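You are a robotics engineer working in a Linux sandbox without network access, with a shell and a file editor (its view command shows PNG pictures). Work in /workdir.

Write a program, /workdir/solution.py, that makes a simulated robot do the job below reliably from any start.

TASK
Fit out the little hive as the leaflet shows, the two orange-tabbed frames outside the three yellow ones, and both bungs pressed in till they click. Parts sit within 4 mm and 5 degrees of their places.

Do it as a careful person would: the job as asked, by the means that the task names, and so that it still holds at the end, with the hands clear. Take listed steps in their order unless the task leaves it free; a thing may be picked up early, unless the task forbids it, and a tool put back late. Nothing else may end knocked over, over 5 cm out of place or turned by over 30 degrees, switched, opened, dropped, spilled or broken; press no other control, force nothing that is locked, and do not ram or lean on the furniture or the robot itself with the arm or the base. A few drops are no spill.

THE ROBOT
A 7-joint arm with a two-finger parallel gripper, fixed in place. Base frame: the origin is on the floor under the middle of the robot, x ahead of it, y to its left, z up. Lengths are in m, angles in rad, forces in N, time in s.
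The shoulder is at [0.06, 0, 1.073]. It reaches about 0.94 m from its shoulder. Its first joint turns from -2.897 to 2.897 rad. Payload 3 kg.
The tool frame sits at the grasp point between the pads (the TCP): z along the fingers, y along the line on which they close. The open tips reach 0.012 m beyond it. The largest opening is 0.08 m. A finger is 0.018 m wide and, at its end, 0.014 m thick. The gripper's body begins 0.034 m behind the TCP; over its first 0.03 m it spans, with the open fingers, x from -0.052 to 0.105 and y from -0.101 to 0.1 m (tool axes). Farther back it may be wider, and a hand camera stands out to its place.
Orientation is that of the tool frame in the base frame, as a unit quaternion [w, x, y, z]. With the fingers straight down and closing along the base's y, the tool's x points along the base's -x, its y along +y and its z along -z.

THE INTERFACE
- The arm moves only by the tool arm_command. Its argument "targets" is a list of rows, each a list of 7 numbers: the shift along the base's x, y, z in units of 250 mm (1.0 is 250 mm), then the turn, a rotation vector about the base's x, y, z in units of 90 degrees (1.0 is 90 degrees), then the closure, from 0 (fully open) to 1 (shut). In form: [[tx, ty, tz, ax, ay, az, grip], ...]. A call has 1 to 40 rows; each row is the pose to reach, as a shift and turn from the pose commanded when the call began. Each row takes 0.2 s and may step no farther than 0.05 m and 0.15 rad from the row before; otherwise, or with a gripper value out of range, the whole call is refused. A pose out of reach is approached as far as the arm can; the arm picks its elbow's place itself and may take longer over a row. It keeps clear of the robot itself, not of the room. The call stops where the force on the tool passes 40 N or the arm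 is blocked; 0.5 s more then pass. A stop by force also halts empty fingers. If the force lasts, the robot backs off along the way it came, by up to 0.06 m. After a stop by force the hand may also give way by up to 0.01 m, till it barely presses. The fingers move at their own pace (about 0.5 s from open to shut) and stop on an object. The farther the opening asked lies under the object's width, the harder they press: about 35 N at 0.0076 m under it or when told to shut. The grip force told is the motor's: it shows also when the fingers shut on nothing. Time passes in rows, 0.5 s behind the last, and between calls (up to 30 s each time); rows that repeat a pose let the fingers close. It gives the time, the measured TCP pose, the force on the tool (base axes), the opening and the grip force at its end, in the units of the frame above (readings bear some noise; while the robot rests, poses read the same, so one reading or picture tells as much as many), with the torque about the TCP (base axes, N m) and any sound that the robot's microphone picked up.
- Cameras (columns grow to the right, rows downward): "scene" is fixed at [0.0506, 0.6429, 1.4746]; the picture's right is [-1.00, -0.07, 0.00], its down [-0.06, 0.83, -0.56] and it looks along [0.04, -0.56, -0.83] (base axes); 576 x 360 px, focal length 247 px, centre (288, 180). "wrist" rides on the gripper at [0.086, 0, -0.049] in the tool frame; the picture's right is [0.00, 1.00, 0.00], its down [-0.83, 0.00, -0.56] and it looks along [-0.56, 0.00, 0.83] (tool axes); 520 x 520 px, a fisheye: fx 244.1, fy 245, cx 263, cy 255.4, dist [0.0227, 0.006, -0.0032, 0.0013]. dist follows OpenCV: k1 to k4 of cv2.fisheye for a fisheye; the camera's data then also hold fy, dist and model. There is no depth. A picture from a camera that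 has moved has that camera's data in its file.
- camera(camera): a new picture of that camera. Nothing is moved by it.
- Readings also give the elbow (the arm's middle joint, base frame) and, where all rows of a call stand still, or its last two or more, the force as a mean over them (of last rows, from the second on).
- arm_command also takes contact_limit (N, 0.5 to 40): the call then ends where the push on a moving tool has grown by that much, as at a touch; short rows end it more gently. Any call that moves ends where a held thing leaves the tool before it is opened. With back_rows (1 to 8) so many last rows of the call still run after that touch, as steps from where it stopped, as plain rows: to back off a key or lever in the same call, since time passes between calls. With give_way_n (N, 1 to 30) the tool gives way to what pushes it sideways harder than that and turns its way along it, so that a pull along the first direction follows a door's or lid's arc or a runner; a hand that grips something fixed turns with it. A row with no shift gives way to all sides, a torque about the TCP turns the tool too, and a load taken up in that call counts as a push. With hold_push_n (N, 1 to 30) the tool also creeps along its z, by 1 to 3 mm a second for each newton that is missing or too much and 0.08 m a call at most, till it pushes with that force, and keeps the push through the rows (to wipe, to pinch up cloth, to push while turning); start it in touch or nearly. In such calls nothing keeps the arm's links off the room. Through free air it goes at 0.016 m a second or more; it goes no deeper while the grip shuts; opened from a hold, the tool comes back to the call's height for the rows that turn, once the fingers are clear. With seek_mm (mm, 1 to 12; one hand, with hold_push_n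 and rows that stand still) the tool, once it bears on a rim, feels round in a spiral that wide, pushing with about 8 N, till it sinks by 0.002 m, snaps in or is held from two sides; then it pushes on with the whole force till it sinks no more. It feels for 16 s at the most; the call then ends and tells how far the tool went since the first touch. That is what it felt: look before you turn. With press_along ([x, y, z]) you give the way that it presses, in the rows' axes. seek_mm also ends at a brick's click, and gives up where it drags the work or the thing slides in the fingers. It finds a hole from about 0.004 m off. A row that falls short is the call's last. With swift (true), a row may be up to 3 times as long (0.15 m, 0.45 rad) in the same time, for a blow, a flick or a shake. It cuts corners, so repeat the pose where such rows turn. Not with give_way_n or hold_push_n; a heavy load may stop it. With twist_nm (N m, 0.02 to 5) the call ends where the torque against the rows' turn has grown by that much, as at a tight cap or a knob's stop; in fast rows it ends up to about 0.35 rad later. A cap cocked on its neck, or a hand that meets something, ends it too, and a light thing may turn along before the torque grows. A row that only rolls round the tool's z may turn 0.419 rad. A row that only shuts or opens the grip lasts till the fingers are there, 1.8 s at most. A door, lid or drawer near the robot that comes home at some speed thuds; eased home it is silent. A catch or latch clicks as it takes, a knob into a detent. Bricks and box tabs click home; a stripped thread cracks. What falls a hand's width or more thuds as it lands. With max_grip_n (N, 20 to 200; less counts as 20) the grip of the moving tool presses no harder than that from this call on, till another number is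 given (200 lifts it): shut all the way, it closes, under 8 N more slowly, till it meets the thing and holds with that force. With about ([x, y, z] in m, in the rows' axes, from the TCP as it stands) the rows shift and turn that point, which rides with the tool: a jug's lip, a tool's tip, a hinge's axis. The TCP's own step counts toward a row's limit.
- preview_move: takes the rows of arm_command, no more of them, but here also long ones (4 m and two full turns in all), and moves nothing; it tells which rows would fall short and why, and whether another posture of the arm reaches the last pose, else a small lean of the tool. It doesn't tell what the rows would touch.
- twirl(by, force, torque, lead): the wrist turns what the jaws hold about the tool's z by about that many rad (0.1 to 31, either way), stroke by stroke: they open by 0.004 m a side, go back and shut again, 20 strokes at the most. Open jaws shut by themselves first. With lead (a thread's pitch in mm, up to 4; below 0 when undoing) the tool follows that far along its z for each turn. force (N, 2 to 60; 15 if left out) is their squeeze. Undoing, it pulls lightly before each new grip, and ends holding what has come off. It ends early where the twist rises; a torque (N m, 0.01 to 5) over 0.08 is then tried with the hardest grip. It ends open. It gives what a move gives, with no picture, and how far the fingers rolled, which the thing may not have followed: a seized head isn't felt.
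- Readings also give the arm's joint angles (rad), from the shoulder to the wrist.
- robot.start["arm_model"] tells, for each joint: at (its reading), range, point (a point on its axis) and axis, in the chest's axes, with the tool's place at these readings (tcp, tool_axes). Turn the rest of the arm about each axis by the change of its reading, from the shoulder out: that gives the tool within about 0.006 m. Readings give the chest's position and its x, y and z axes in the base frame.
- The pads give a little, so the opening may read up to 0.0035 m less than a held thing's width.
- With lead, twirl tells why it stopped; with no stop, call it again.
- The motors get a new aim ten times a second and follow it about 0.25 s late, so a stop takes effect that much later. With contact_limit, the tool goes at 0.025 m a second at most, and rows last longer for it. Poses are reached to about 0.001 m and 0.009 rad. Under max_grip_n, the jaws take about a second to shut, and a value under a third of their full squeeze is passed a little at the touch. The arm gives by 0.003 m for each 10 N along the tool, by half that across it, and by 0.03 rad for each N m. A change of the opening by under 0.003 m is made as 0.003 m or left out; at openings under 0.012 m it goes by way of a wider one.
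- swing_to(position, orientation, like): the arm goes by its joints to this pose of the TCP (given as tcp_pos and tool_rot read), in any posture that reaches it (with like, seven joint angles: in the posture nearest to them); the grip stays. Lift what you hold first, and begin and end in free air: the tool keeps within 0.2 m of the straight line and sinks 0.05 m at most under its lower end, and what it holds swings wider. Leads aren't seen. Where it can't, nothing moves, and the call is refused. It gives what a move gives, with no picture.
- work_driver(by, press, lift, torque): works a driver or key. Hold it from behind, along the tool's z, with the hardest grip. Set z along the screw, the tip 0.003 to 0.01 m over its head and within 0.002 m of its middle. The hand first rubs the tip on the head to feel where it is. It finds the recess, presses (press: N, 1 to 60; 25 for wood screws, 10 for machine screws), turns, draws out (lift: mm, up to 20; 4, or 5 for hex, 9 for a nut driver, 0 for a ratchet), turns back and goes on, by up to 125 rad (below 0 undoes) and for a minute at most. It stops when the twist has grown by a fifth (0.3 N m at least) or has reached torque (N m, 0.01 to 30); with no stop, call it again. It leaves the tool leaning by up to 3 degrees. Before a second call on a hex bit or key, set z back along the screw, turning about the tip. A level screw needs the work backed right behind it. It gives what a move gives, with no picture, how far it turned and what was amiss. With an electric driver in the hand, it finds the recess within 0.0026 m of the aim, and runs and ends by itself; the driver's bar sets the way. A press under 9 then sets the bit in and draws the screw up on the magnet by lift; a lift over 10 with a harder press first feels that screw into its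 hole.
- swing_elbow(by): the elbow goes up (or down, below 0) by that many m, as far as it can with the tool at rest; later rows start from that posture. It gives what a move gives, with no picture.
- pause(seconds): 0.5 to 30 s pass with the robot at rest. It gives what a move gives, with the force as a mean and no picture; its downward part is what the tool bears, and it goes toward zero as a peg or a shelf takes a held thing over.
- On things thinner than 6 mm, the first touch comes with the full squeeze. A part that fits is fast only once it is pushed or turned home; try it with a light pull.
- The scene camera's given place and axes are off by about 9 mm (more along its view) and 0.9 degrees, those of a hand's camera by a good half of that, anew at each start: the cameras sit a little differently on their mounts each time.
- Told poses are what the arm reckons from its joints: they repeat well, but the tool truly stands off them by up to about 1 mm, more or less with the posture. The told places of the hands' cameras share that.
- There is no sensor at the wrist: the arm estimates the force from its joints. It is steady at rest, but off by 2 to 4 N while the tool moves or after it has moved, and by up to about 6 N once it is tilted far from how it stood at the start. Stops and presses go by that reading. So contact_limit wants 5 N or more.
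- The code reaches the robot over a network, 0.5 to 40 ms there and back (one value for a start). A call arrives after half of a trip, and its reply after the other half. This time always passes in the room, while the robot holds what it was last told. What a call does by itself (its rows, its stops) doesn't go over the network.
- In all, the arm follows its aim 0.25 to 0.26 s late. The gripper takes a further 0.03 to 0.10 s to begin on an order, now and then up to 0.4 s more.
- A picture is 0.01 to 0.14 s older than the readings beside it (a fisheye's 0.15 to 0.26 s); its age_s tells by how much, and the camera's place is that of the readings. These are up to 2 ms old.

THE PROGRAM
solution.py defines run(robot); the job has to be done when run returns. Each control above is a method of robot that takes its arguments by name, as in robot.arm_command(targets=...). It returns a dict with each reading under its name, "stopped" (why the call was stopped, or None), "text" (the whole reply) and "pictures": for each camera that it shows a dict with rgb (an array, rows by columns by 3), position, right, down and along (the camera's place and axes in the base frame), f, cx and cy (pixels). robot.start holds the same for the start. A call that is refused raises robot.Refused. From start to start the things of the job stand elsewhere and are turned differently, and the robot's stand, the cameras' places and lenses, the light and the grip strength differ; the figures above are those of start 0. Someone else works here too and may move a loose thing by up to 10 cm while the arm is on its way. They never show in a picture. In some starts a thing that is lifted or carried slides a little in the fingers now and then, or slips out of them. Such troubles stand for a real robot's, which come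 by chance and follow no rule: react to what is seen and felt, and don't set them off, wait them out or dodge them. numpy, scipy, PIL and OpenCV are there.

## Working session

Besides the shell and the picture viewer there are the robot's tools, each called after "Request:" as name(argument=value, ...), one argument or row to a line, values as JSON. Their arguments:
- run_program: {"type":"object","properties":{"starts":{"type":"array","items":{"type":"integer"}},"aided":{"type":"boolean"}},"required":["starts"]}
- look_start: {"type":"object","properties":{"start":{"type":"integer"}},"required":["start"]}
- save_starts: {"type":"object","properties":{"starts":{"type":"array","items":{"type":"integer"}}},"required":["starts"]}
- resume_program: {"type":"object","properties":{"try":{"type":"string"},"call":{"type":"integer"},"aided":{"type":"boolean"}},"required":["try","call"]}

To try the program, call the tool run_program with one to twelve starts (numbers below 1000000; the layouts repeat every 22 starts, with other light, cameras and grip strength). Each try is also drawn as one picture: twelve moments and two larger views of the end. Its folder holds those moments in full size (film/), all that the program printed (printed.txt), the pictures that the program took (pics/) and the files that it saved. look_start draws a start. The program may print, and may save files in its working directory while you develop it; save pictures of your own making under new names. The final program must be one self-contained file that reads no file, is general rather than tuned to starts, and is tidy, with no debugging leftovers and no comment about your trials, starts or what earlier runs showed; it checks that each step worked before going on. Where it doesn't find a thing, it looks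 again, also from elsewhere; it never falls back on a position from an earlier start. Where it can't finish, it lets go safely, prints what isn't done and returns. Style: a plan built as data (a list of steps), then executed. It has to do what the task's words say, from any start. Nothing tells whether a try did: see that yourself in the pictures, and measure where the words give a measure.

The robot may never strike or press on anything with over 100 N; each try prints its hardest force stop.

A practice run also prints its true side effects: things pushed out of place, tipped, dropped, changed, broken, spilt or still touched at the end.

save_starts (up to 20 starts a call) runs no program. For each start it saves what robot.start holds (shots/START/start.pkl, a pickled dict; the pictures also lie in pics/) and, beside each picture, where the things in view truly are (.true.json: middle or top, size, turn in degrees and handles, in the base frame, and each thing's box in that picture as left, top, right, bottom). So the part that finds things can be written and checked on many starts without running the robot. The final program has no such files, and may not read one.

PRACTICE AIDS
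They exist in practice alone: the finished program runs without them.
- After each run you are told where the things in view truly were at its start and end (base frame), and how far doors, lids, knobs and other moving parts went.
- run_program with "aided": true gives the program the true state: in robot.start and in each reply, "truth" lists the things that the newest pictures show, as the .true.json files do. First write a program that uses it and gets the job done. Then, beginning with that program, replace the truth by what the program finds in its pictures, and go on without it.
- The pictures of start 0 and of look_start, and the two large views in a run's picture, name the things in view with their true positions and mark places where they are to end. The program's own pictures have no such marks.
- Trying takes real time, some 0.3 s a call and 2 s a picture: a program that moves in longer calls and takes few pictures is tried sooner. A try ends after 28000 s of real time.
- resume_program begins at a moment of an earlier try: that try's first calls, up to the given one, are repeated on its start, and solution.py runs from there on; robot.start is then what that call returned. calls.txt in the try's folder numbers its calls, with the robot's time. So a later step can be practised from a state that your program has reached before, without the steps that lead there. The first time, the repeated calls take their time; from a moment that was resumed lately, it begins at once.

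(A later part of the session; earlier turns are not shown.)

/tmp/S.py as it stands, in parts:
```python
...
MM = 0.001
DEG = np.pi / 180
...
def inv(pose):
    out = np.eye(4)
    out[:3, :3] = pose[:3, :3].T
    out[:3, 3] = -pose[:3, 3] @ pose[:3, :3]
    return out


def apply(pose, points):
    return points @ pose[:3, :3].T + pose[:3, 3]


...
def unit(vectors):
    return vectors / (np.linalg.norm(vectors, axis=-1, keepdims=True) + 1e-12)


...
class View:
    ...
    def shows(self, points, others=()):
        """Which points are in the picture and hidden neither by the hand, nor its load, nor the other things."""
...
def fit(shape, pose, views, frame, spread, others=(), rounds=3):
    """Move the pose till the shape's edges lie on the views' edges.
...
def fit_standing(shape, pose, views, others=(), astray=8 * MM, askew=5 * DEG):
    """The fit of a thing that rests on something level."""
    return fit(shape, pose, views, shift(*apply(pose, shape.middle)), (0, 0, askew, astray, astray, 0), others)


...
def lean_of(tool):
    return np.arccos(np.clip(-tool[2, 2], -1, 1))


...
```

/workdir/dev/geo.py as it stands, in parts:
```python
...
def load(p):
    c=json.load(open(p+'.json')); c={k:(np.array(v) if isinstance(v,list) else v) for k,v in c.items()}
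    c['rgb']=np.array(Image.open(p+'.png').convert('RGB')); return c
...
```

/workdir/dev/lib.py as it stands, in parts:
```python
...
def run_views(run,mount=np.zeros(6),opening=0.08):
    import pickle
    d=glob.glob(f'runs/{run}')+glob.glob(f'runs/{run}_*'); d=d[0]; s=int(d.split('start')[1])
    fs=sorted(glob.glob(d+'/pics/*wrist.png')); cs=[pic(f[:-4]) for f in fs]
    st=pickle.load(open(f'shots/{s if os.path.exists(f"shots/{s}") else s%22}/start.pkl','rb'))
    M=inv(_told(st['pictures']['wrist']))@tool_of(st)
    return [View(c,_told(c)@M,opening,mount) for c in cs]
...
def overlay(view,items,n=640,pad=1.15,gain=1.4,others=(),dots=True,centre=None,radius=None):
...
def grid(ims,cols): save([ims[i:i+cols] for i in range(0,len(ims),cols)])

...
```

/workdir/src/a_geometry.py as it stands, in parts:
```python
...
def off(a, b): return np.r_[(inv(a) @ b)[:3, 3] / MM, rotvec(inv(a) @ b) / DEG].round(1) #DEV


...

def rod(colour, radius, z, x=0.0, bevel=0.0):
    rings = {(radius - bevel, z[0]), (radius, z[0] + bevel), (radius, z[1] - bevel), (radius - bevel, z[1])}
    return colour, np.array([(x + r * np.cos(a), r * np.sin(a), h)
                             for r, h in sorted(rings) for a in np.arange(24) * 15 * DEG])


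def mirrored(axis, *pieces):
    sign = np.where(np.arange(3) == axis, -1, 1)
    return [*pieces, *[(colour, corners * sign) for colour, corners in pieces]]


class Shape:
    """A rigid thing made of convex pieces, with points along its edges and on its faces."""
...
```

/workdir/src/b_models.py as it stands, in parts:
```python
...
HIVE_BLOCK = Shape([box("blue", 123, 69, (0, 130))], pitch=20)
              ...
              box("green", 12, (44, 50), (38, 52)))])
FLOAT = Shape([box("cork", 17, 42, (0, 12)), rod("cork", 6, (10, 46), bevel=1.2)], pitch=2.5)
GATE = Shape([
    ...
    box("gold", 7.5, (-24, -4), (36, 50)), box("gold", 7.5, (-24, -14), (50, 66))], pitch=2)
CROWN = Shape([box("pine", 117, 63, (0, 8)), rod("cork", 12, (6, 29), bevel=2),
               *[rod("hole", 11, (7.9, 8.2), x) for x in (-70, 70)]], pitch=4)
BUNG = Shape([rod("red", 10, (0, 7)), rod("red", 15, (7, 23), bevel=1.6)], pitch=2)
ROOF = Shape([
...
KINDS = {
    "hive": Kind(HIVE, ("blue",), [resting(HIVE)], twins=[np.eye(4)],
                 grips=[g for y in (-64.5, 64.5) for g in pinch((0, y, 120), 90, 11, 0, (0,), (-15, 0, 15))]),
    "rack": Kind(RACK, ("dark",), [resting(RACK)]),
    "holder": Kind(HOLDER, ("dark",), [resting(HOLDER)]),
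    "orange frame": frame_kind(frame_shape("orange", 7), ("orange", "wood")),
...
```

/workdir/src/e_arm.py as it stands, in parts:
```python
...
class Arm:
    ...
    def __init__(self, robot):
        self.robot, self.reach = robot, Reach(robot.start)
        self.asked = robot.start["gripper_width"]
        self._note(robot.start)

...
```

Request:
run_program(
  starts=[4,0,2,3],
)

```text
start 4: the program ran to its end; ended at 775 s after 349 calls; force stops 0; side effects: none; picture: runs/015_start4/film.png
truly, at the start (base frame, m): hive box middle [0.686, 0.118, 0.805], turned 177.0 degrees; full comb frame middle [0.705, -0.124, 0.797], turned -90.0 degrees; wax sheet frame middle [0.705, -0.01, 0.797], turned -90.0 degrees; wax sheet frame middle [0.705, -0.086, 0.797], turned -90.0 degrees; wax sheet frame middle [0.705, -0.2, 0.797], turned -90.0 degrees; full comb frame middle [0.705, -0.162, 0.797], turned -90.0 degrees; queen excluder grid middle [0.705, -0.048, 0.794], turned -90.0 degrees; green feeder middle [0.553, -0.052, 0.766], turned 117.0 degrees; cork float middle [0.549, -0.153, 0.763], turned 121.0 degrees; entrance gate middle [0.502, 0.275, 0.752], turned 12.0 degrees; crown board middle [0.512, 0.481, 0.754], turned -94.0 degrees; hive roof middle [0.713, 0.544, 0.777], turned -76.0 degrees; red bung middle [0.656, 0.273, 0.751], turned 111.0 degrees; red bung middle [0.595, 0.285, 0.751], turned 163.0 degrees
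truly, at the end (base frame, m): hive box middle [0.683, 0.117, 0.805], turned 177.0 degrees; entrance gate middle [0.688, 0.184, 0.787], turned 177.0 degrees; crown board middle [0.683, 0.1, 0.876], turned -3.0 degrees; hive roof middle [0.713, 0.544, 0.777], turned -76.0 degrees; red bung middle [0.656, 0.273, 0.751], turned 111.0 degrees; red bung middle [0.597, 0.281, 0.751], turned 166.0 degrees; hive leaflet middle [0.978, 0.372, 0.873], turned -97.0 degrees
first bung pressed in: the bung has shifted too far in the fingers
first bung pressed in: the bung has shifted too far in the fingers
Stopped: there is no way to bring the bung to its place.  Not done: first bung pressed in; second bung pressed in; roof on top.

start 0: the program ran to its end; ended at 217 s after 96 calls; force stops 0; side effects: none; picture: runs/015_start0/film.png
truly, at the start (base frame, m): hive box middle [0.759, 0.25, 0.805], turned -3.0 degrees; full comb frame middle [0.755, -0.074, 0.797], turned -90.0 degrees; wax sheet frame middle [0.755, 0.04, 0.797], turned -90.0 degrees; wax sheet frame middle [0.755, -0.036, 0.797], turned -90.0 degrees; wax sheet frame middle [0.755, -0.15, 0.797], turned -90.0 degrees; full comb frame middle [0.755, -0.112, 0.797], turned -90.0 degrees; queen excluder grid middle [0.755, 0.002, 0.794], turned -90.0 degrees; green feeder middle [0.619, 0.045, 0.766], turned -127.0 degrees; cork float middle [0.569, -0.111, 0.763], turned 32.0 degrees; entrance gate middle [0.524, 0.234, 0.752], turned 4.0 degrees; crown board middle [0.576, 0.543, 0.754], turned -103.0 degrees; hive roof middle [0.779, 0.512, 0.777], turned -96.0 degrees; red bung middle [0.586, 0.234, 0.751], turned -172.0 degrees; red bung middle [0.542, 0.32, 0.751],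 turned 178.0 degrees
truly, at the end (base frame, m): hive box middle [0.759, 0.251, 0.805], turned -3.0 degrees; full comb frame middle [0.668, 0.271, 0.813], turned -3.0 degrees; wax sheet frame middle [0.755, 0.04, 0.797], turned -90.0 degrees; wax sheet frame middle [0.755, -0.036, 0.797], turned -90.0 degrees; wax sheet frame middle [0.755, -0.15, 0.797], turned -90.0 degrees; full comb frame middle [0.782, 0.265, 0.865], turned 177.0 degrees; queen excluder grid middle [0.755, 0.002, 0.794], turned -90.0 degrees; green feeder middle [0.619, 0.045, 0.766], turned -127.0 degrees; cork float middle [0.569, -0.111, 0.763], turned 32.0 degrees; entrance gate middle [0.524, 0.234, 0.752], turned 4.0 degrees; crown board middle [0.576, 0.543, 0.754], turned -103.0 degrees; hive roof middle [0.779, 0.512, 0.777], turned -96.0 degrees; red bung middle [0.586, 0.234, 0.751], turned -172.0 degrees; red bung middle [0.542, 0.32, 0.751], turned 178.0 degrees
orange frame in slot 5: stopped in row 4: the held thing left the tool; the commanded pose is now the measured one
orange frame in slot 5: stopped in row 23: the held thing left the tool; the commanded pose is now the measured one
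Stopped: the orange frame is not to be seen.  Not done: orange frame in slot 5; yellow frame in slot 2; yellow frame in slot 3; yellow frame in slot 4; grid beside the frames; feeder behind the grid; float in the feeder; gate in front of the entrance; crown board on the hive; first bung pressed in; second bung pressed in; roof on top.

start 2: the program crashed; ended at 0 s after 2 calls; force stops 0; side effects: none; picture: runs/015_start2/film.png
truly, at the start (base frame, m): hive box middle [0.78, 0.138, 0.805], turned 30.0 degrees; full comb frame middle [0.805, -0.174, 0.797], turned -90.0 degrees; wax sheet frame middle [0.805, -0.06, 0.797], turned -90.0 degrees; wax sheet frame middle [0.805, -0.136, 0.797], turned -90.0 degrees; wax sheet frame middle [0.805, -0.25, 0.797], turned -90.0 degrees; full comb frame middle [0.805, -0.212, 0.797], turned -90.0 degrees; queen excluder grid middle [0.805, -0.098, 0.794], turned -90.0 degrees; green feeder middle [0.635, -0.081, 0.766], turned 153.0 degrees; cork float middle [0.679, -0.246, 0.763], turned 30.0 degrees; entrance gate middle [0.573, 0.249, 0.752], turned 166.0 degrees; crown board middle [0.599, 0.505, 0.754], turned -89.0 degrees; hive roof middle [0.806, 0.483, 0.777], turned -102.0 degrees; red bung middle [0.541, -0.023, 0.751], turned 3.0 degrees; red bung middle [0.579, -0.192, 0.751], turned -128.0 degrees
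truly, at the end (base frame, m): hive box middle [0.78, 0.138, 0.805], turned 30.0 degrees; full comb frame middle [0.805, -0.174, 0.797], turned -90.0 degrees; wax sheet frame middle [0.805, -0.06, 0.797], turned -90.0 degrees; wax sheet frame middle [0.805, -0.136, 0.797], turned -90.0 degrees; wax sheet frame middle [0.805, -0.25, 0.797], turned -90.0 degrees; full comb frame middle [0.805, -0.212, 0.797], turned -90.0 degrees; queen excluder grid middle [0.805, -0.098, 0.794], turned -90.0 degrees; green feeder middle [0.635, -0.081, 0.766], turned 153.0 degrees; cork float middle [0.679, -0.246, 0.763], turned 30.0 degrees; entrance gate middle [0.573, 0.249, 0.752], turned 166.0 degrees; crown board middle [0.599, 0.505, 0.754], turned -89.0 degrees; hive roof middle [0.806, 0.483, 0.777], turned -102.0 degrees; red bung middle [0.541, -0.023, 0.751], turned 3.0 degrees; red bung middle [0.579, -0.192, 0.751], turned -128.0 degrees
Stopped: -0.00125 is not a number from 0 to 1.  Not done: orange frame in slot 1; orange frame in slot 5; yellow frame in slot 2; yellow frame in slot 3; yellow frame in slot 4; grid beside the frames; feeder behind the grid; float in the feeder; gate in front of the entrance; crown board on the hive; first bung pressed in; second bung pressed in; roof on top.
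Traceback (most recent call last):
  File "solution.py", line 1627, in run
    job.stand_clear()
    ~~~~~~~~~~~~~~~^^
  File "solution.py", line 1570, in stand_clear
    self.let_go()
    ~~~~~~~~~~~^^
  File "solution.py", line 1567, in let_go
    self.rise()
    ~~~~~~~~~^^
  File "solution.py", line 1478, in rise
    self.arm.move(self.bench.above(self.arm.tool), rest=2)
    ~~~~~~~~~~~~~^^^^^^^^^^^^^^^^^^^^^^^^^^^^^^^^^^^^^^^^^
  File "solution.py", line 813, in move
    return self.run(self.line(self.tool, goal, step) + [goal] * rest)
           ~~~~~~~~^^^^^^^^^^^^^^^^^^^^^^^^^^^^^^^^^^^^^^^^^^^^^^^^^^
  File "solution.py", line 790, in run
    self._note(self.robot.arm_command(targets=np.round(rows, 5).tolist(), **options))
               ~~~~~~~~~~~~~~~~~~~~~~^^^^^^^^^^^^^^^^^^^^^^^^^^^^^^^^^^^^^^^^^^^^^^^
Refused: -0.00125 is not a number from 0 to 1

start 3: the program crashed; ended at 0 s after 2 calls; force stops 0; side effects: none; picture: runs/015_start3/film.png
truly, at the start (base frame, m): hive box middle [0.751, 0.115, 0.805], turned 8.0 degrees; full comb frame middle [0.755, -0.174, 0.797], turned -90.0 degrees; wax sheet frame middle [0.755, -0.06, 0.797], turned -90.0 degrees; wax sheet frame middle [0.755, -0.136, 0.797], turned -90.0 degrees; wax sheet frame middle [0.755, -0.25, 0.797], turned -90.0 degrees; full comb frame middle [0.755, -0.212, 0.797], turned -90.0 degrees; queen excluder grid middle [0.755, -0.098, 0.794], turned -90.0 degrees; green feeder middle [0.63, -0.141, 0.766], turned 35.0 degrees; cork float middle [0.535, -0.27, 0.763], turned -157.0 degrees; entrance gate middle [0.539, 0.174, 0.752], turned -11.0 degrees; crown board middle [0.555, 0.471, 0.754], turned 77.0 degrees; hive roof middle [0.746, 0.448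, 0.777], turned -91.0 degrees; red bung middle [0.482, 0.064, 0.751], turned -96.0 degrees; red bung middle [0.532, -0.025, 0.751], turned -148.0 degrees
truly, at the end (base frame, m): hive box middle [0.751, 0.115, 0.805], turned 8.0 degrees; full comb frame middle [0.755, -0.174, 0.797], turned -90.0 degrees; wax sheet frame middle [0.755, -0.06, 0.797], turned -90.0 degrees; wax sheet frame middle [0.755, -0.136, 0.797], turned -90.0 degrees; wax sheet frame middle [0.755, -0.25, 0.797], turned -90.0 degrees; full comb frame middle [0.755, -0.212, 0.797], turned -90.0 degrees; queen excluder grid middle [0.755, -0.098, 0.794], turned -90.0 degrees; green feeder middle [0.63, -0.141, 0.766], turned 35.0 degrees; cork float middle [0.535, -0.27, 0.763], turned -157.0 degrees; entrance gate middle [0.539, 0.174, 0.752], turned -11.0 degrees; crown board middle [0.555, 0.471, 0.754], turned 77.0 degrees; hive roof middle [0.746, 0.448, 0.777], turned -91.0 degrees; red bung middle [0.482, 0.064, 0.751], turned -96.0 degrees; red bung middle [0.532, -0.025, 0.751], turned -148.0 degrees
Stopped: -0.00125 is not a number from 0 to 1.  Not done: orange frame in slot 1; orange frame in slot 5; yellow frame in slot 2; yellow frame in slot 3; yellow frame in slot 4; grid beside the frames; feeder behind the grid; float in the feeder; gate in front of the entrance; crown board on the hive; first bung pressed in; second bung pressed in; roof on top.
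Traceback (most recent call last):
  File "solution.py", line 1627, in run
    job.stand_clear()
    ~~~~~~~~~~~~~~~^^
  File "solution.py", line 1570, in stand_clear
    self.let_go()
    ~~~~~~~~~~~^^
  File "solution.py", line 1567, in let_go
    self.rise()
    ~~~~~~~~~^^
  File "solution.py", line 1478, in rise
    self.arm.move(self.bench.above(self.arm.tool), rest=2)
    ~~~~~~~~~~~~~^^^^^^^^^^^^^^^^^^^^^^^^^^^^^^^^^^^^^^^^^
  File "solution.py", line 813, in move
    return self.run(self.line(self.tool, goal, step) + [goal] * rest)
           ~~~~~~~~^^^^^^^^^^^^^^^^^^^^^^^^^^^^^^^^^^^^^^^^^^^^^^^^^^
  File "solution.py", line 790, in run
    self._note(self.robot.arm_command(targets=np.round(rows, 5).tolist(), **options))
               ~~~~~~~~~~~~~~~~~~~~~~^^^^^^^^^^^^^^^^^^^^^^^^^^^^^^^^^^^^^^^^^^^^^^^
Refused: -0.00125 is not a number from 0 to 1
```

```bash
cd /workdir; ls -l --time-style=full-iso runs/015_start*/{log.txt,state0.pkl,film.png,calls.txt} 2>/dev/null | awk '{print $7,$9}'; sed -n '/== orange frame in slot 1/,$p' runs/015_start0/log.txt | cut -c1-200; echo; sed -n '/== gate/,$p' runs/015_start4/log.txt | cut -c1-200
```

```text
00:00:00.000000000 runs/015_start0/calls.txt
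00:00:00.000000000 runs/015_start0/film.png
10:31:29.039570724 runs/015_start0/log.txt
10:26:52.460255682 runs/015_start0/state0.pkl
00:00:00.000000000 runs/015_start2/film.png
00:00:00.000000000 runs/015_start3/film.png
00:00:00.000000000 runs/015_start4/calls.txt
00:00:00.000000000 runs/015_start4/film.png
10:48:50.915614669 runs/015_start4/log.txt
10:26:51.612218976 runs/015_start4/state0.pkl
== orange frame in slot 1 34.5
  way orange frame True False 0.0 46.0 [665.76, 270.35, 765.78]
   confirm orange frame 0.68 0.83 [-1.0, 0.4, 0.0, 0.0, 0.0, -0.1]
   grip 29.7 35.5 [0.2, 0.2, 0.2, 0.1, 0.1, 0.1]
   in hand [0.72, 0.72] [2.4, -0.0, -0.9, 0.1, -0.0, -0.0]
   confirm hive 0.72 0.92 [-0.1, 0.2, 0.0, 0.0, 0.0, -0.1]
   stop: stopped in row 5: the force on the tool changed by as much as was asked; the commanded pose now lies on the row's line, as far along as the tool got [] [-0.8, -0.9, 0.4]
   left (0, 0) 0.81 [-0.8, -0.9, 0.4]
   confirm hive 0.67 0.94 [0.5, 0.5, 0.0, 0.0, 0.0, 0.0]
   check 0.86 [-1.4, -0.9, -1.5, -0.2, 2.0, -0.1]
== orange frame in slot 5 88.0
  way orange frame True False 0.0 46.0 [781.98, 264.85, 765.78]
   confirm orange frame 0.7 0.86 [-0.7, -0.0, 0.0, 0.0, 0.0, 0.1]
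   grip 29.7 35.2 [0.0, -0.1, 0.1, -0.3, -0.3, -0.1]
   stop: stopped in row 4: the held thing left the tool; the commanded pose is now the measured one [] [0.9, -0.5, -1.4]
  TROUBLE stopped in row 4: the held thing left the tool; the commanded pose is now the measured one
   confirm orange frame 0.25 0.01 [-7.5, 6.5, 0.0, -0.0, -0.0, -1.4]
orange frame [0.65, 0.11, 0.04, 0.02, 0.0]
   found again orange frame [-1.0, -2.2, -94.9, -0.2, 0.3, -0.6]
  way orange frame True False 0.0 46.0 [781.98, 264.85, 765.78]
   confirm orange frame 0.73 0.83 [-0.3, 0.2, 0.0, 0.0, 0.0, -0.0]
   grip 29.7 35.1 [0.6, 0.0, -0.1, 0.2, -0.1, -0.1]
   stop: stopped in row 23: the held thing left the tool; the commanded pose is now the measured one [] [-0.8, -0.2, -0.7]
  TROUBLE stopped in row 23: the held thing left the tool; the commanded pose is now the measured one
   confirm orange frame 0.25 0.03 [-3.2, -0.5, -0.0, 0.0, -0.0, 0.1]
orange frame [0.03, 0.01, 0.0, 0.0, 0.0]
orange frame [0.04, 0.03, 0.03, 0.02, 0.01]

== gate in front of the entrance 403.6
  way gate False False 15.0 67.0 [490.85, 312.94, 743.37]
   confirm gate 0.7 0.95 [-0.3, 0.0, 0.7, -0.0, -0.1, -0.0]
   grip 50.6 26.9 [0.5, -0.3, -0.7, -0.3, 0.1, -0.2]
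   in hand [0.76, 0.75] [-2.4, -0.4, 1.0, 0.6, -0.4, -0.4]
   put down -0.32
   confirm gate 0.69 0.94 [-0.1, -0.1, 0.3, 0.0, -0.4, -0.2]
  way gate True False 56.0 31.0 [686.4, 172.86, 771.33]
   confirm gate 0.75 0.92 [1.1, 0.0, -0.0, 0.0, 0.2, 0.1]
   grip 15.6 27.1 [-0.2, 0.2, 0.3, -0.0, -0.2, 0.1]
   in hand [0.74, 0.74] [-0.8, 0.6, -0.1, 0.1, 0.8, -0.3]
   confirm hive 0.69 0.88 [0.2, 0.5, 0.0, 0.0, 0.0, 0.1]
   left (0, 0) 0.41 [-1.4, -0.5, 1.4]
   confirm hive 0.66 0.77 [-1.3, 0.3, 0.0, 0.0, 0.0, -0.2]
   check 0.63 [-1.3, 0.3, -0.7, 2.7, 0.9, 0.7]
== crown board on the hive 503.3
  way crown board True False 0.0 40.0 [683.93, 101.82, 861.83]
   confirm crown board 0.85 0.93 [-0.1, -0.2, 0.0, 0.0, 0.0, -0.1]
   grip 23.0 26.8 [0.4, 0.1, 0.5, -0.2, -0.1, -0.4]
   in hand [0.69, 0.7] [0.2, 0.6, -0.4, 0.3, 0.4, 0.3]
   confirm hive 0.67 0.89 [1.0, -0.4, 0.0, 0.0, 0.0, 0.0]
   in hand [0.72, 0.72] [0.1, 0.1, -0.2, -0.0, -0.1, -0.1]
   stop: stopped in row 9: the force on the tool changed by as much as was asked; the commanded pose now lies on the row's line, as far along as the tool got [] [-1.1, -0.4, 2.3]
   left (0, 0) 5.17 [-1.1, -0.4, 2.3]
   in hand [0.69, 0.69] [-0.2, -0.1, 0.7, 1.9, 0.2, 0.2]
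   left (0, 0) -0.08 [-2.7, 0.7, 4.4]
   check 0.78 [-1.0, -0.5, -0.5, -0.0, 0.1, 0.1]
== first bung pressed in 550.7
  way bung True False 0.0 46.0 [752.9, 98.78, 862.83]
   confirm bung 0.64 0.92 [0.3, -0.1, 0.0, 0.0, 0.0, 0.0]
   grip 28.8 27.4 [-0.3, 0.4, -0.2, 0.1, 0.1, 0.2]
   in hand [0.44, 0.47] [3.8, 1.2, -1.6, 0.0, 2.2, 0.4]
   confirm crown board 0.73 0.8 [-2.1, -0.1, 0.0, 0.0, 0.0, 0.1]
   stop: stopped in row 6: the force on the tool changed by as much as was asked; the commanded pose now lies on the row's line, as far along as the tool got [] [-2.2, 0.8, 3.2]
   left (0, 0) 8.38 [-2.2, 0.8, 3.2]
time_s: 585.0
tcp_pos: [0.7538, 0.0982, 0.885]
tool_rot: [0.015, 0.722, 0.692, -0.011]
force: [-7.3, 5.1, 24.3]
mean force: [-6.86, 4.26, 21.48]
wrist_torque: [-0.13, -0.08, -0.06]
gripper_width: 0.0289
grip_force: 27.0
joint angles: [0.867, 0.974, -0.965, 1.522, 0.822, 1.096, 1.339]
elbow: [0.298, 0.1749, 1.2119]
joints allow a turn about the tool's z of: [0.873, -5.76]
chest position: [-0.0006, -0.0001, 1.0729]
chest axes: [[1.0, 0.0, 0.0007], [0.0, 1.0, -0.0001], [-0.0007, 0.0001, 1.0]]
   pressed 3.59
   in hand [0.37, 0.45] [0.8, 0.3, -3.3, 0.6, -22.8, 0.8]
   confirm crown board 0.73 0.79 [0.1, 1.1, 0.0, 0.0, 0.0, 0.1]
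   stop: stopped in row 6: the force on the tool changed by as much as was asked; the commanded pose now lies on the row's line, as far along as the tool got [] [-1.0, 0.5, 3.4]
   left (0, 0) 8.72 [-1.0, 0.5, 3.4]
time_s: 597.2
tcp_pos: [0.7538, 0.0948, 0.8848]
tool_rot: [-0.123, 0.704, 0.687, 0.133]
force: [-7.1, 0.6, 24.7]
mean force: [-6.73, 0.56, 22.49]
wrist_torque: [0.04, 0.4, 0.06]
gripper_width: 0.0288
grip_force: 26.7
joint angles: [0.663, 0.853, -0.789, 1.555, 1.063, 1.152, 1.098]
elbow: [0.314, 0.1242, 1.2371]
joints allow a turn about the tool's z of: [1.047, -5.76]
chest position: [-0.0008, -0.0001, 1.073]
chest axes: [[1.0, 0.0, 0.0007], [0.0, 1.0, 0.0001], [-0.0007, -0.0001, 1.0]]
   pressed 6.74
   in hand [0.5, 0.42] [-2.1, -0.2, 1.3, 0.4, -1.4, 0.2]
   confirm crown board 0.76 0.71 [0.3, 0.7, 0.0, 0.0, 0.0, 0.1]
  TROUBLE the bung has shifted too far in the fingers
   in hand [0.53, 0.54] [0.7, -1.0, 0.4, 0.7, 0.7, 0.2]
   confirm bung 0.6 0.93 [0.1, -0.8, -0.0, 0.0, 0.0, 0.0]
  way bung True False 0.34 46.0 [754.55, 97.36, 862.83]
   confirm bung 0.65 0.89 [0.8, 0.9, -0.0, 0.0, 0.0, 0.0]
   grip 28.8 26.3 [-0.0, -0.1, -0.5, -0.0, 0.2, 0.2]
   in hand [0.45, 0.52] [5.1, 0.0, -2.0, 0.4, 2.4, 0.1]
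   confirm crown board 0.77 0.73 [1.2, 0.3, 0.0, 0.0, 0.0, 0.1]
   stop: stopped in row 6: the force on the tool changed by as much as was asked; the commanded pose now lies on the row's line, as far along as the tool got [] [-0.9, 0.0, 2.3]
   left (0, 0) 9.1 [-0.9, 0.0, 2.3]
   in hand [0.51, 0.5] [-0.1, -0.4, -0.4, -0.1, 0.1, -0.2]
   confirm crown board 0.77 0.69 [-0.0, -0.2, 0.0, 0.0, 0.0, 0.0]
   stop: stopped in row 6: the force on the tool changed by as much as was asked; the commanded pose now lies on the row's line, as far along as the tool got [] [-1.6, 1.7, 1.7]
   left (0, 0) 9.3 [-1.6, 1.7, 1.7]
   in hand [0.49, 0.5] [0.8, 0.1, 0.1, -0.2, -0.1, -0.0]
   confirm crown board 0.76 0.67 [0.2, 0.4, 0.0, 0.0, 0.0, -0.0]
   stop: stopped in row 6: the force on the tool changed by as much as was asked; the commanded pose now lies on the row's line, as far along as the tool got [] [-1.6, 0.3, 2.1]
   left (0, 1.2) 9.33 [-1.6, 0.3, 2.1]
   in hand [0.5, 0.5] [-0.1, -0.2, -0.1, -0.0, 0.1, -0.1]
   confirm crown board 0.77 0.65 [-0.3, -0.4, 0.0, 0.0, 0.0, -0.1]
   stop: stopped in row 6: the force on the tool changed by as much as was asked; the commanded pose now lies on the row's line, as far along as the tool got [] [-0.7, 0.2, 1.9]
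   left (0, -1.2) 9.44 [-0.7, 0.2, 1.9]
   in hand [0.51, 0.5] [0.3, 0.0, 0.1, -0.1, -0.1, 0.2]
   confirm crown board 0.76 0.68 [-0.1, 0.2, 0.0, 0.0, 0.0, 0.1]
   stop: stopped in row 5: the force on the tool changed by as much as was asked; the commanded pose now lies on the row's line, as far along as the tool got [] [-1.1, 0.2, 2.8]
   left (1.2, 0) 9.42 [-1.1, 0.2, 2.8]
   in hand [0.48, 0.48] [-0.7, 0.1, 0.0, -0.2, -0.2, 0.1]
   confirm crown board 0.77 0.66 [0.5, -0.0, 0.0, 0.0, 0.0, -0.1]
   stop: stopped in row 6: the force on the tool changed by as much as was asked; the commanded pose now lies on the row's line, as far along as the tool got [] [-1.3, -0.5, 2.4]
   left (-1.2, 0) 9.35 [-1.3, -0.5, 2.4]
   in hand [0.5, 0.49] [0.0, 0.1, -0.2, 0.1, 0.1, 0.0]
   confirm crown board 0.79 0.71 [-0.3, -0.2, 0.0, 0.0, 0.0, 0.0]
   stop: stopped in row 6: the force on the tool changed by as much as was asked; the commanded pose now lies on the row's line, as far along as the tool got [] [-0.9, 0.2, 2.2]
   left (1.5, 1.5) 9.71 [-0.9, 0.2, 2.2]
   in hand [0.5, 0.49] [0.0, -0.1, 0.0, 0.0, -0.1, 0.0]
   confirm crown board 0.8 0.7 [-0.2, 0.0, 0.0, 0.0, 0.0, -0.0]
   stop: stopped in row 5: the force on the tool changed by as much as was asked; the commanded pose now lies on the row's line, as far along as the tool got [] [-0.2, 0.7, 2.5]
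   left (-1.5, -1.5) 9.78 [-0.2, 0.7, 2.5]
   in hand [0.49, 0.49] [-0.0, -0.1, 0.4, 0.1, -0.0, -0.1]
   confirm crown board 0.74 0.6 [-0.4, -0.1, 0.0, 0.0, 0.0, 0.1]
   stop: stopped in row 6: the force on the tool changed by as much as was asked; the commanded pose now lies on the row's line, as far along as the tool got [] [-0.9, 0.5, 3.2]
   left (1.5, -1.5) 9.71 [-0.9, 0.5, 3.2]
   in hand [0.48, 0.48] [0.4, -0.1, -0.3, -0.1, 0.0, -0.0]
   confirm crown board 0.54 0.57 [2.3, -0.1, 0.0, 0.0, 0.0, 0.2]
  TROUBLE the bung has shifted too far in the fingers
   in hand [0.42, 0.31] [-2.0, 1.2, 0.2, -0.0, 0.1, 0.6]
   stop: stopped in row 11: the force on the tool changed by as much as was asked; the commanded pose now lies on the row's line, as far along as the tool got [] [-0.4, 0.5, 1.8]
   confirm bung 0.61 0.92 [1.1, -4.0, 0.0, 0.0, 0.0, 0.0]
```

View /workdir/runs/015_start0/film.png

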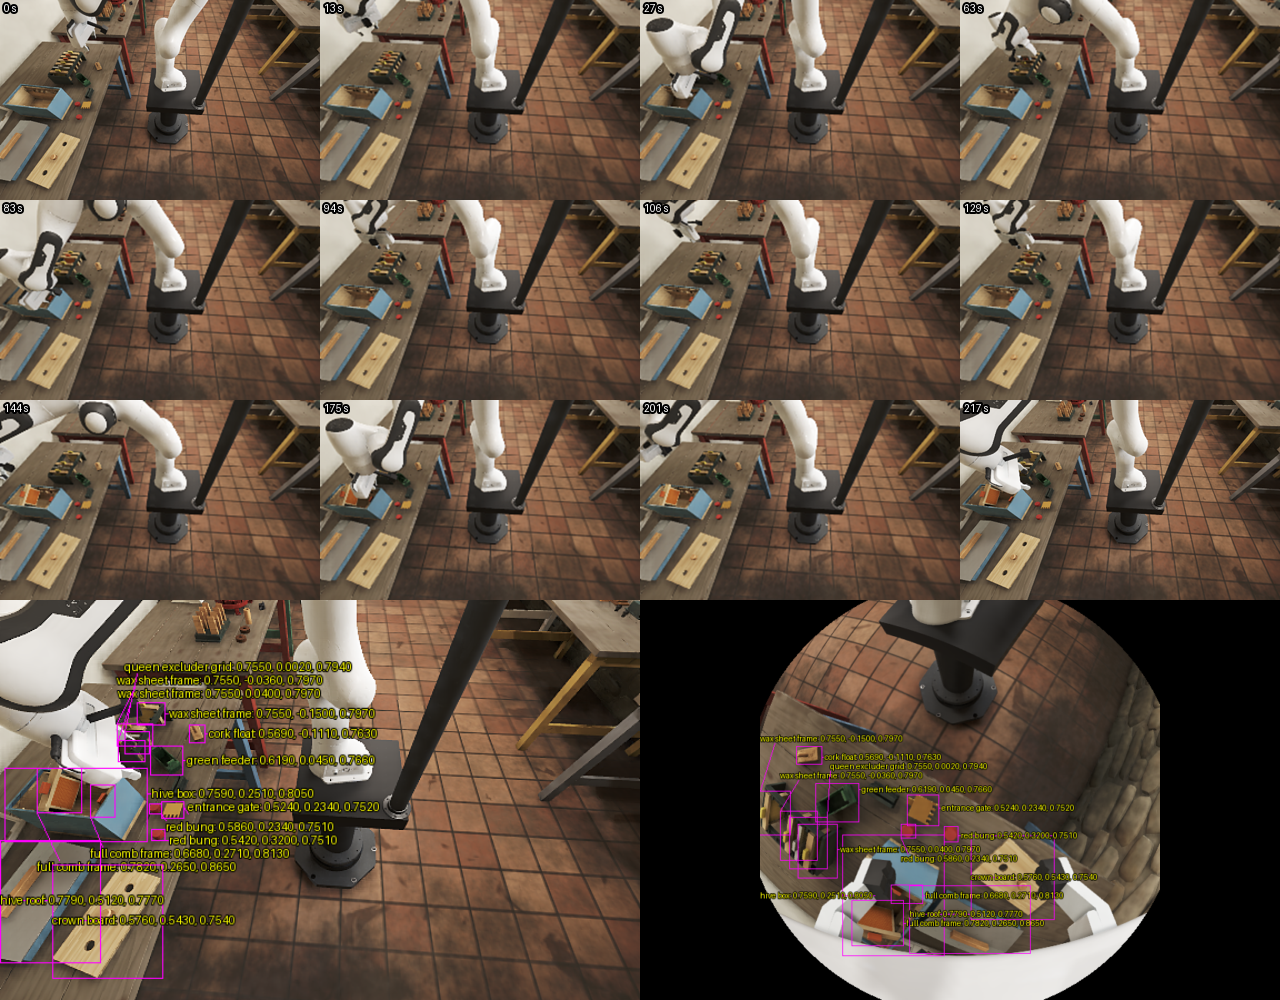

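```bash
cd /workdir; cat >> dev/lib.py <<'E'

def state(run,n):
    import pickle
    return pickle.load(open(glob.glob(f'runs/{run}*')[0]+f'/state{n}.pkl','rb'))
def named_views(run,opening=0.08):
    d=glob.glob(f'runs/{run}*')[0]
    V=run_views(run,state(run,0)['mount'],opening)
    return dict(zip([int(os.path.basename(f).split('_')[0]) for f in sorted(glob.glob(d+'/pics/*wrist.png'))],V))
E
cat > /tmp/b.py <<'E'
import sys;sys.path.insert(0,'/workdir/dev')
from lib import *
D=named_views('015_start4',0.029);ks=sorted(D);print(ks[-30:])
print(json.load(open('runs/015_start4/pics/%03d_wrist.json'%ks[-1])))
K=KINDS['bung'];g=[g for g in K.grips if lean_of(g.pose)<.01][0]
ims=[]
for n in ks[-22:-16]:
    v=D[n];ims.append(overlay(v,[(BUNG,v.tool@inv(g.pose))],n=500,pad=1.8,gain=1.5))
grid(ims,3)
E
python3 /tmp/b.py
```

```text
[202, 210, 220, 223, 232, 245, 247, 255, 257, 263, 271, 274, 282, 290, 297, 300, 312, 314, 322, 328, 334, 340, 346, 353, 359, 365, 371, 377, 380, 391]
{'position': [0.5686, 0.335, 0.9698], 'right': [0.8674, 0.4978, 0.0004], 'down': [0.4112, -0.717, 0.563], 'along': [0.2805, -0.4881, -0.8264], 'f': 244.1, 'cx': 263.0, 'cy': 255.4, 'fy': 245.0, 'dist': [0.0227, 0.006, -0.0032, 0.0013], 'model': 'fisheye', 'age_s': 0.208}
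```

View /workdir/dev/m.png

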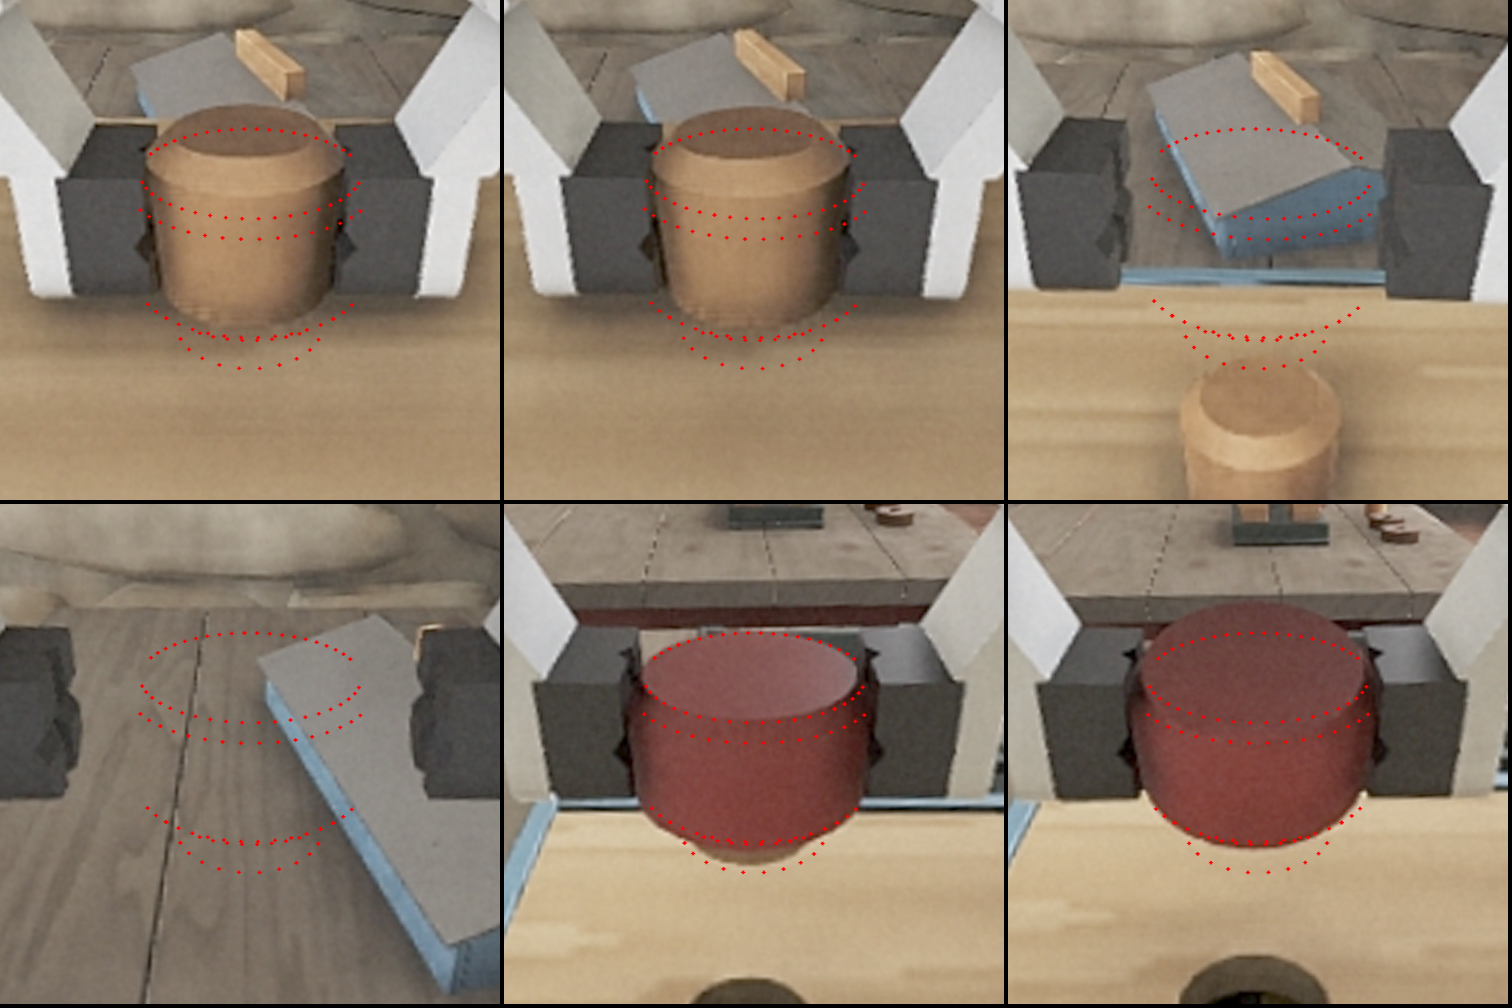

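```bash
cd /workdir; cat > /tmp/b.py <<'E'
import sys;sys.path.insert(0,'/workdir/dev')
from lib import *
D=named_views('015_start4',0.029);st=state('015_start4',10)
P={n:p for n,p,f in st['things']}
K=KINDS['bung'];g=[g for g in K.grips if lean_of(g.pose)<.01][0]
ims=[]
for n in (282,314):
    v=D[n];ims.append(overlay(v,[(BUNG,v.tool@inv(g.pose))],n=600,pad=1.0,gain=1.8,dots=False))
for n in (282,263,314):
    v=D[n];T,q=fit_standing(CROWN,P['crown board'],[v],(),3*MM,2*DEG)
    x=70 if np.linalg.norm(apply(T,np.array([.07,0,0]))-v.tool[:3,3])<np.linalg.norm(apply(T,np.array([-.07,0,0]))-v.tool[:3,3]) else -70
    ims.append(overlay(v,[(CROWN,T)],n=600,pad=1.0,gain=1.3,centre=(x,0,8),radius=22))
bs=[p for n,p,f in st['things'] if n=='bung']
c=sorted(((abs(unit(v.eye-p[:3,3])[2])*np.linalg.norm(v.eye-p[:3,3]),n,i) for n,v in D.items() for i,p in enumerate(bs) if n<274 and v.shows(p[:3,3][None],[(HIVE_BLOCK,P['hive'])])[0]))
ims.append(overlay(D[c[0][1]],[(BUNG,bs[c[0][2]])],n=600,pad=1.2,gain=1.8))
grid(ims,3)
E
python3 /tmp/b.py
```

```text
(no output)
```

View /workdir/dev/m.png

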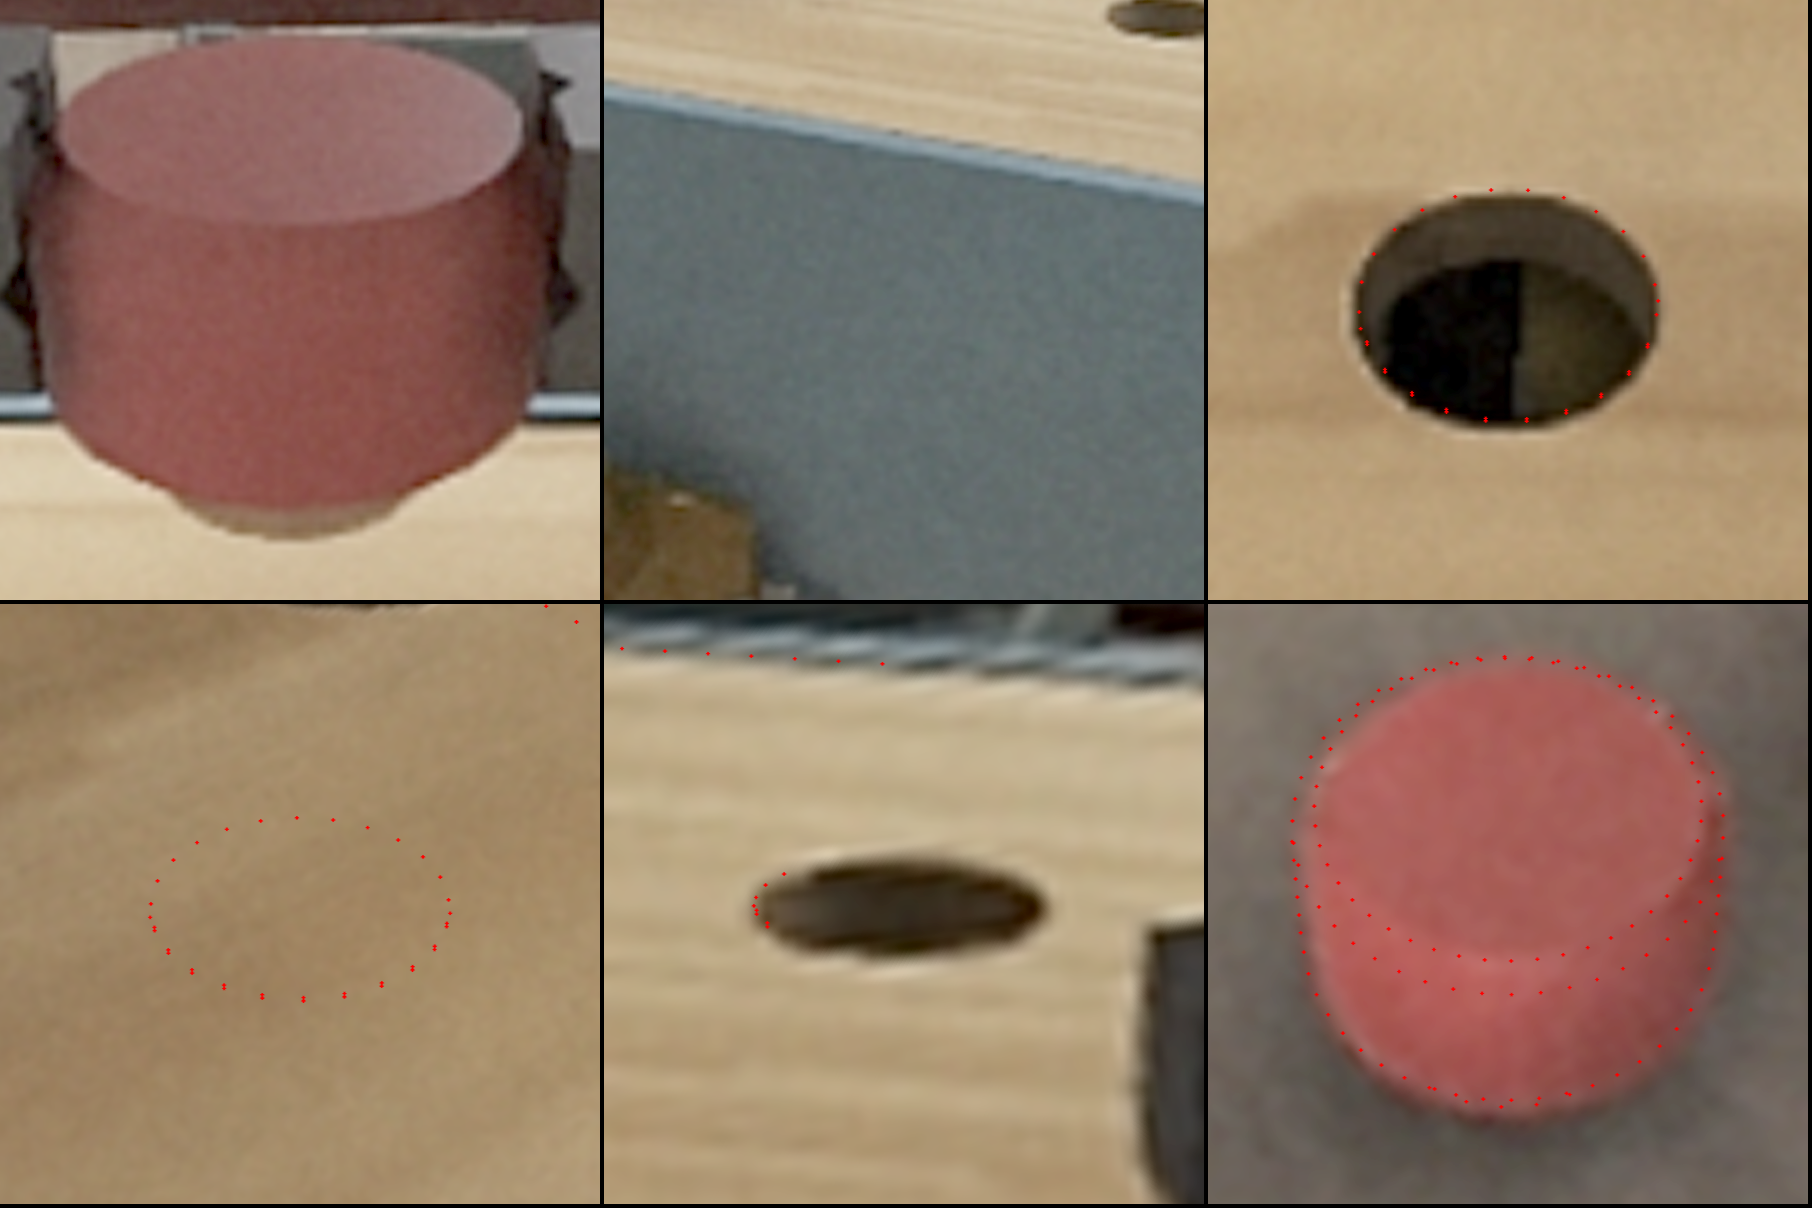

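```bash
cd /workdir; python3 - <<'E'
def sub(f,a,b,n=1):
    s=open(f).read(); assert s.count(a)>=1,(f,a); open(f,'w').write(s.replace(a,b) if n==0 else s.replace(a,b,n))
f='src/a_geometry.py'
s=open(f).read();i=s.index('def rod(');j=s.index('def mirrored')
open(f,'w').write(s[:i]+'''def rod(colour, *rings, x=0.0):
    """A round piece, given by its rings (radius, z)."""
    return colour, np.array([(x + r * np.cos(a), r * np.sin(a), z) for r, z in rings for a in np.arange(24) * 15 * DEG])


'''+s[j:])
f='src/b_models.py'
sub(f,'rod("cork", 6, (10, 46), bevel=1.2)','rod("cork", (6, 10), (6, 44), (4, 46))')
sub(f,'rod("cork", 12, (6, 29), bevel=2)','rod("cork", (12, 6), (12, 26), (8.5, 29))')
sub(f,'rod("hole", 11, (7.9, 8.2), x)','rod("hole", (11, 7.9), (11, 8.1), x=x)')
sub(f,'''BUNG = Shape([rod("red", 10, (0, 7)), rod("red", 15, (7, 23), bevel=1.6)], pitch=2)''','''BUNG = Shape([rod("cork", (8, 0), (10.3, 3), (10.3, 7)),
              rod("red", (15, 7), (15, 19.5), (14.7, 20.7), (14.1, 21.8), (13, 23))], pitch=2)''')
sub('src/e_arm.py','self.asked = robot.start["gripper_width"]','self.asked = 0.08')
E
cat > /tmp/b.py <<'E'
import sys;sys.path.insert(0,'/workdir/dev')
from lib import *
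D=named_views('015_start4',0.029);print(sorted(D))
ims=[]
for n,k,c,r,op in ((282,'bung',None,None,.029),(300,'bung',None,None,.029),(322,'bung',None,None,.029),(255,'crown board',(0,0,18),24,.023),(170,'float',(0,0,30),28,.011)):
    K=KINDS[k];g=[g for g in K.grips if lean_of(g.pose)<.01 and g.cost==0]
    if k=='float': g=[g for g in K.grips if abs(lean_of(g.pose)-15*DEG)<.01 and g.cost==0]; n=[m for m in D if 176<m<186][-1]
    v=D[n];v.opening=op
    R=[(fit(K.shape,v.tool@inv(x.pose),[v],v.tool,np.array([1.5*DEG,4*DEG,2*DEG,2.5*MM,.8*MM,2.5*MM])),x) for x in g[:4]]
    (T,q),x=max(R,key=lambda p:p[0][1]);print(n,k,q,off(v.tool,T@x.pose))
    ims.append(overlay(v,[(K.shape,T)],n=600,pad=1.0,gain=1.6,centre=c,radius=r))
grid(ims,3)
E
python3 /tmp/b.py
```

```text
[0, 2, 5, 8, 10, 13, 15, 18, 21, 23, 26, 35, 46, 50, 60, 71, 74, 82, 93, 97, 107, 117, 121, 130, 140, 144, 153, 163, 165, 173, 182, 184, 191, 200, 202, 210, 220, 223, 232, 245, 247, 255, 257, 263, 271, 274, 282, 290, 297, 300, 312, 314, 322, 328, 334, 340, 346, 353, 359, 365, 371, 377, 380, 391]
282 bung 0.7778205172932341 [ 0.3  0.6 -0.4  0.1  0.1  0.1]
300 bung 0.8759904815277495 [  1.9   0.6  -2.3   0.  -15.2   0.1]
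322 bung 0.7995224972684898 [-0.4  0.5 -0.2  0.2  0.1 -0.1]
255 crown board 0.7398135475498895 [-0.7  0.8 -0.6  0.3  0.3  0.3]
184 float 0.207948247267614 [-1.6  0.5 -0.2 -0.3 -6.5 -0.4]
```

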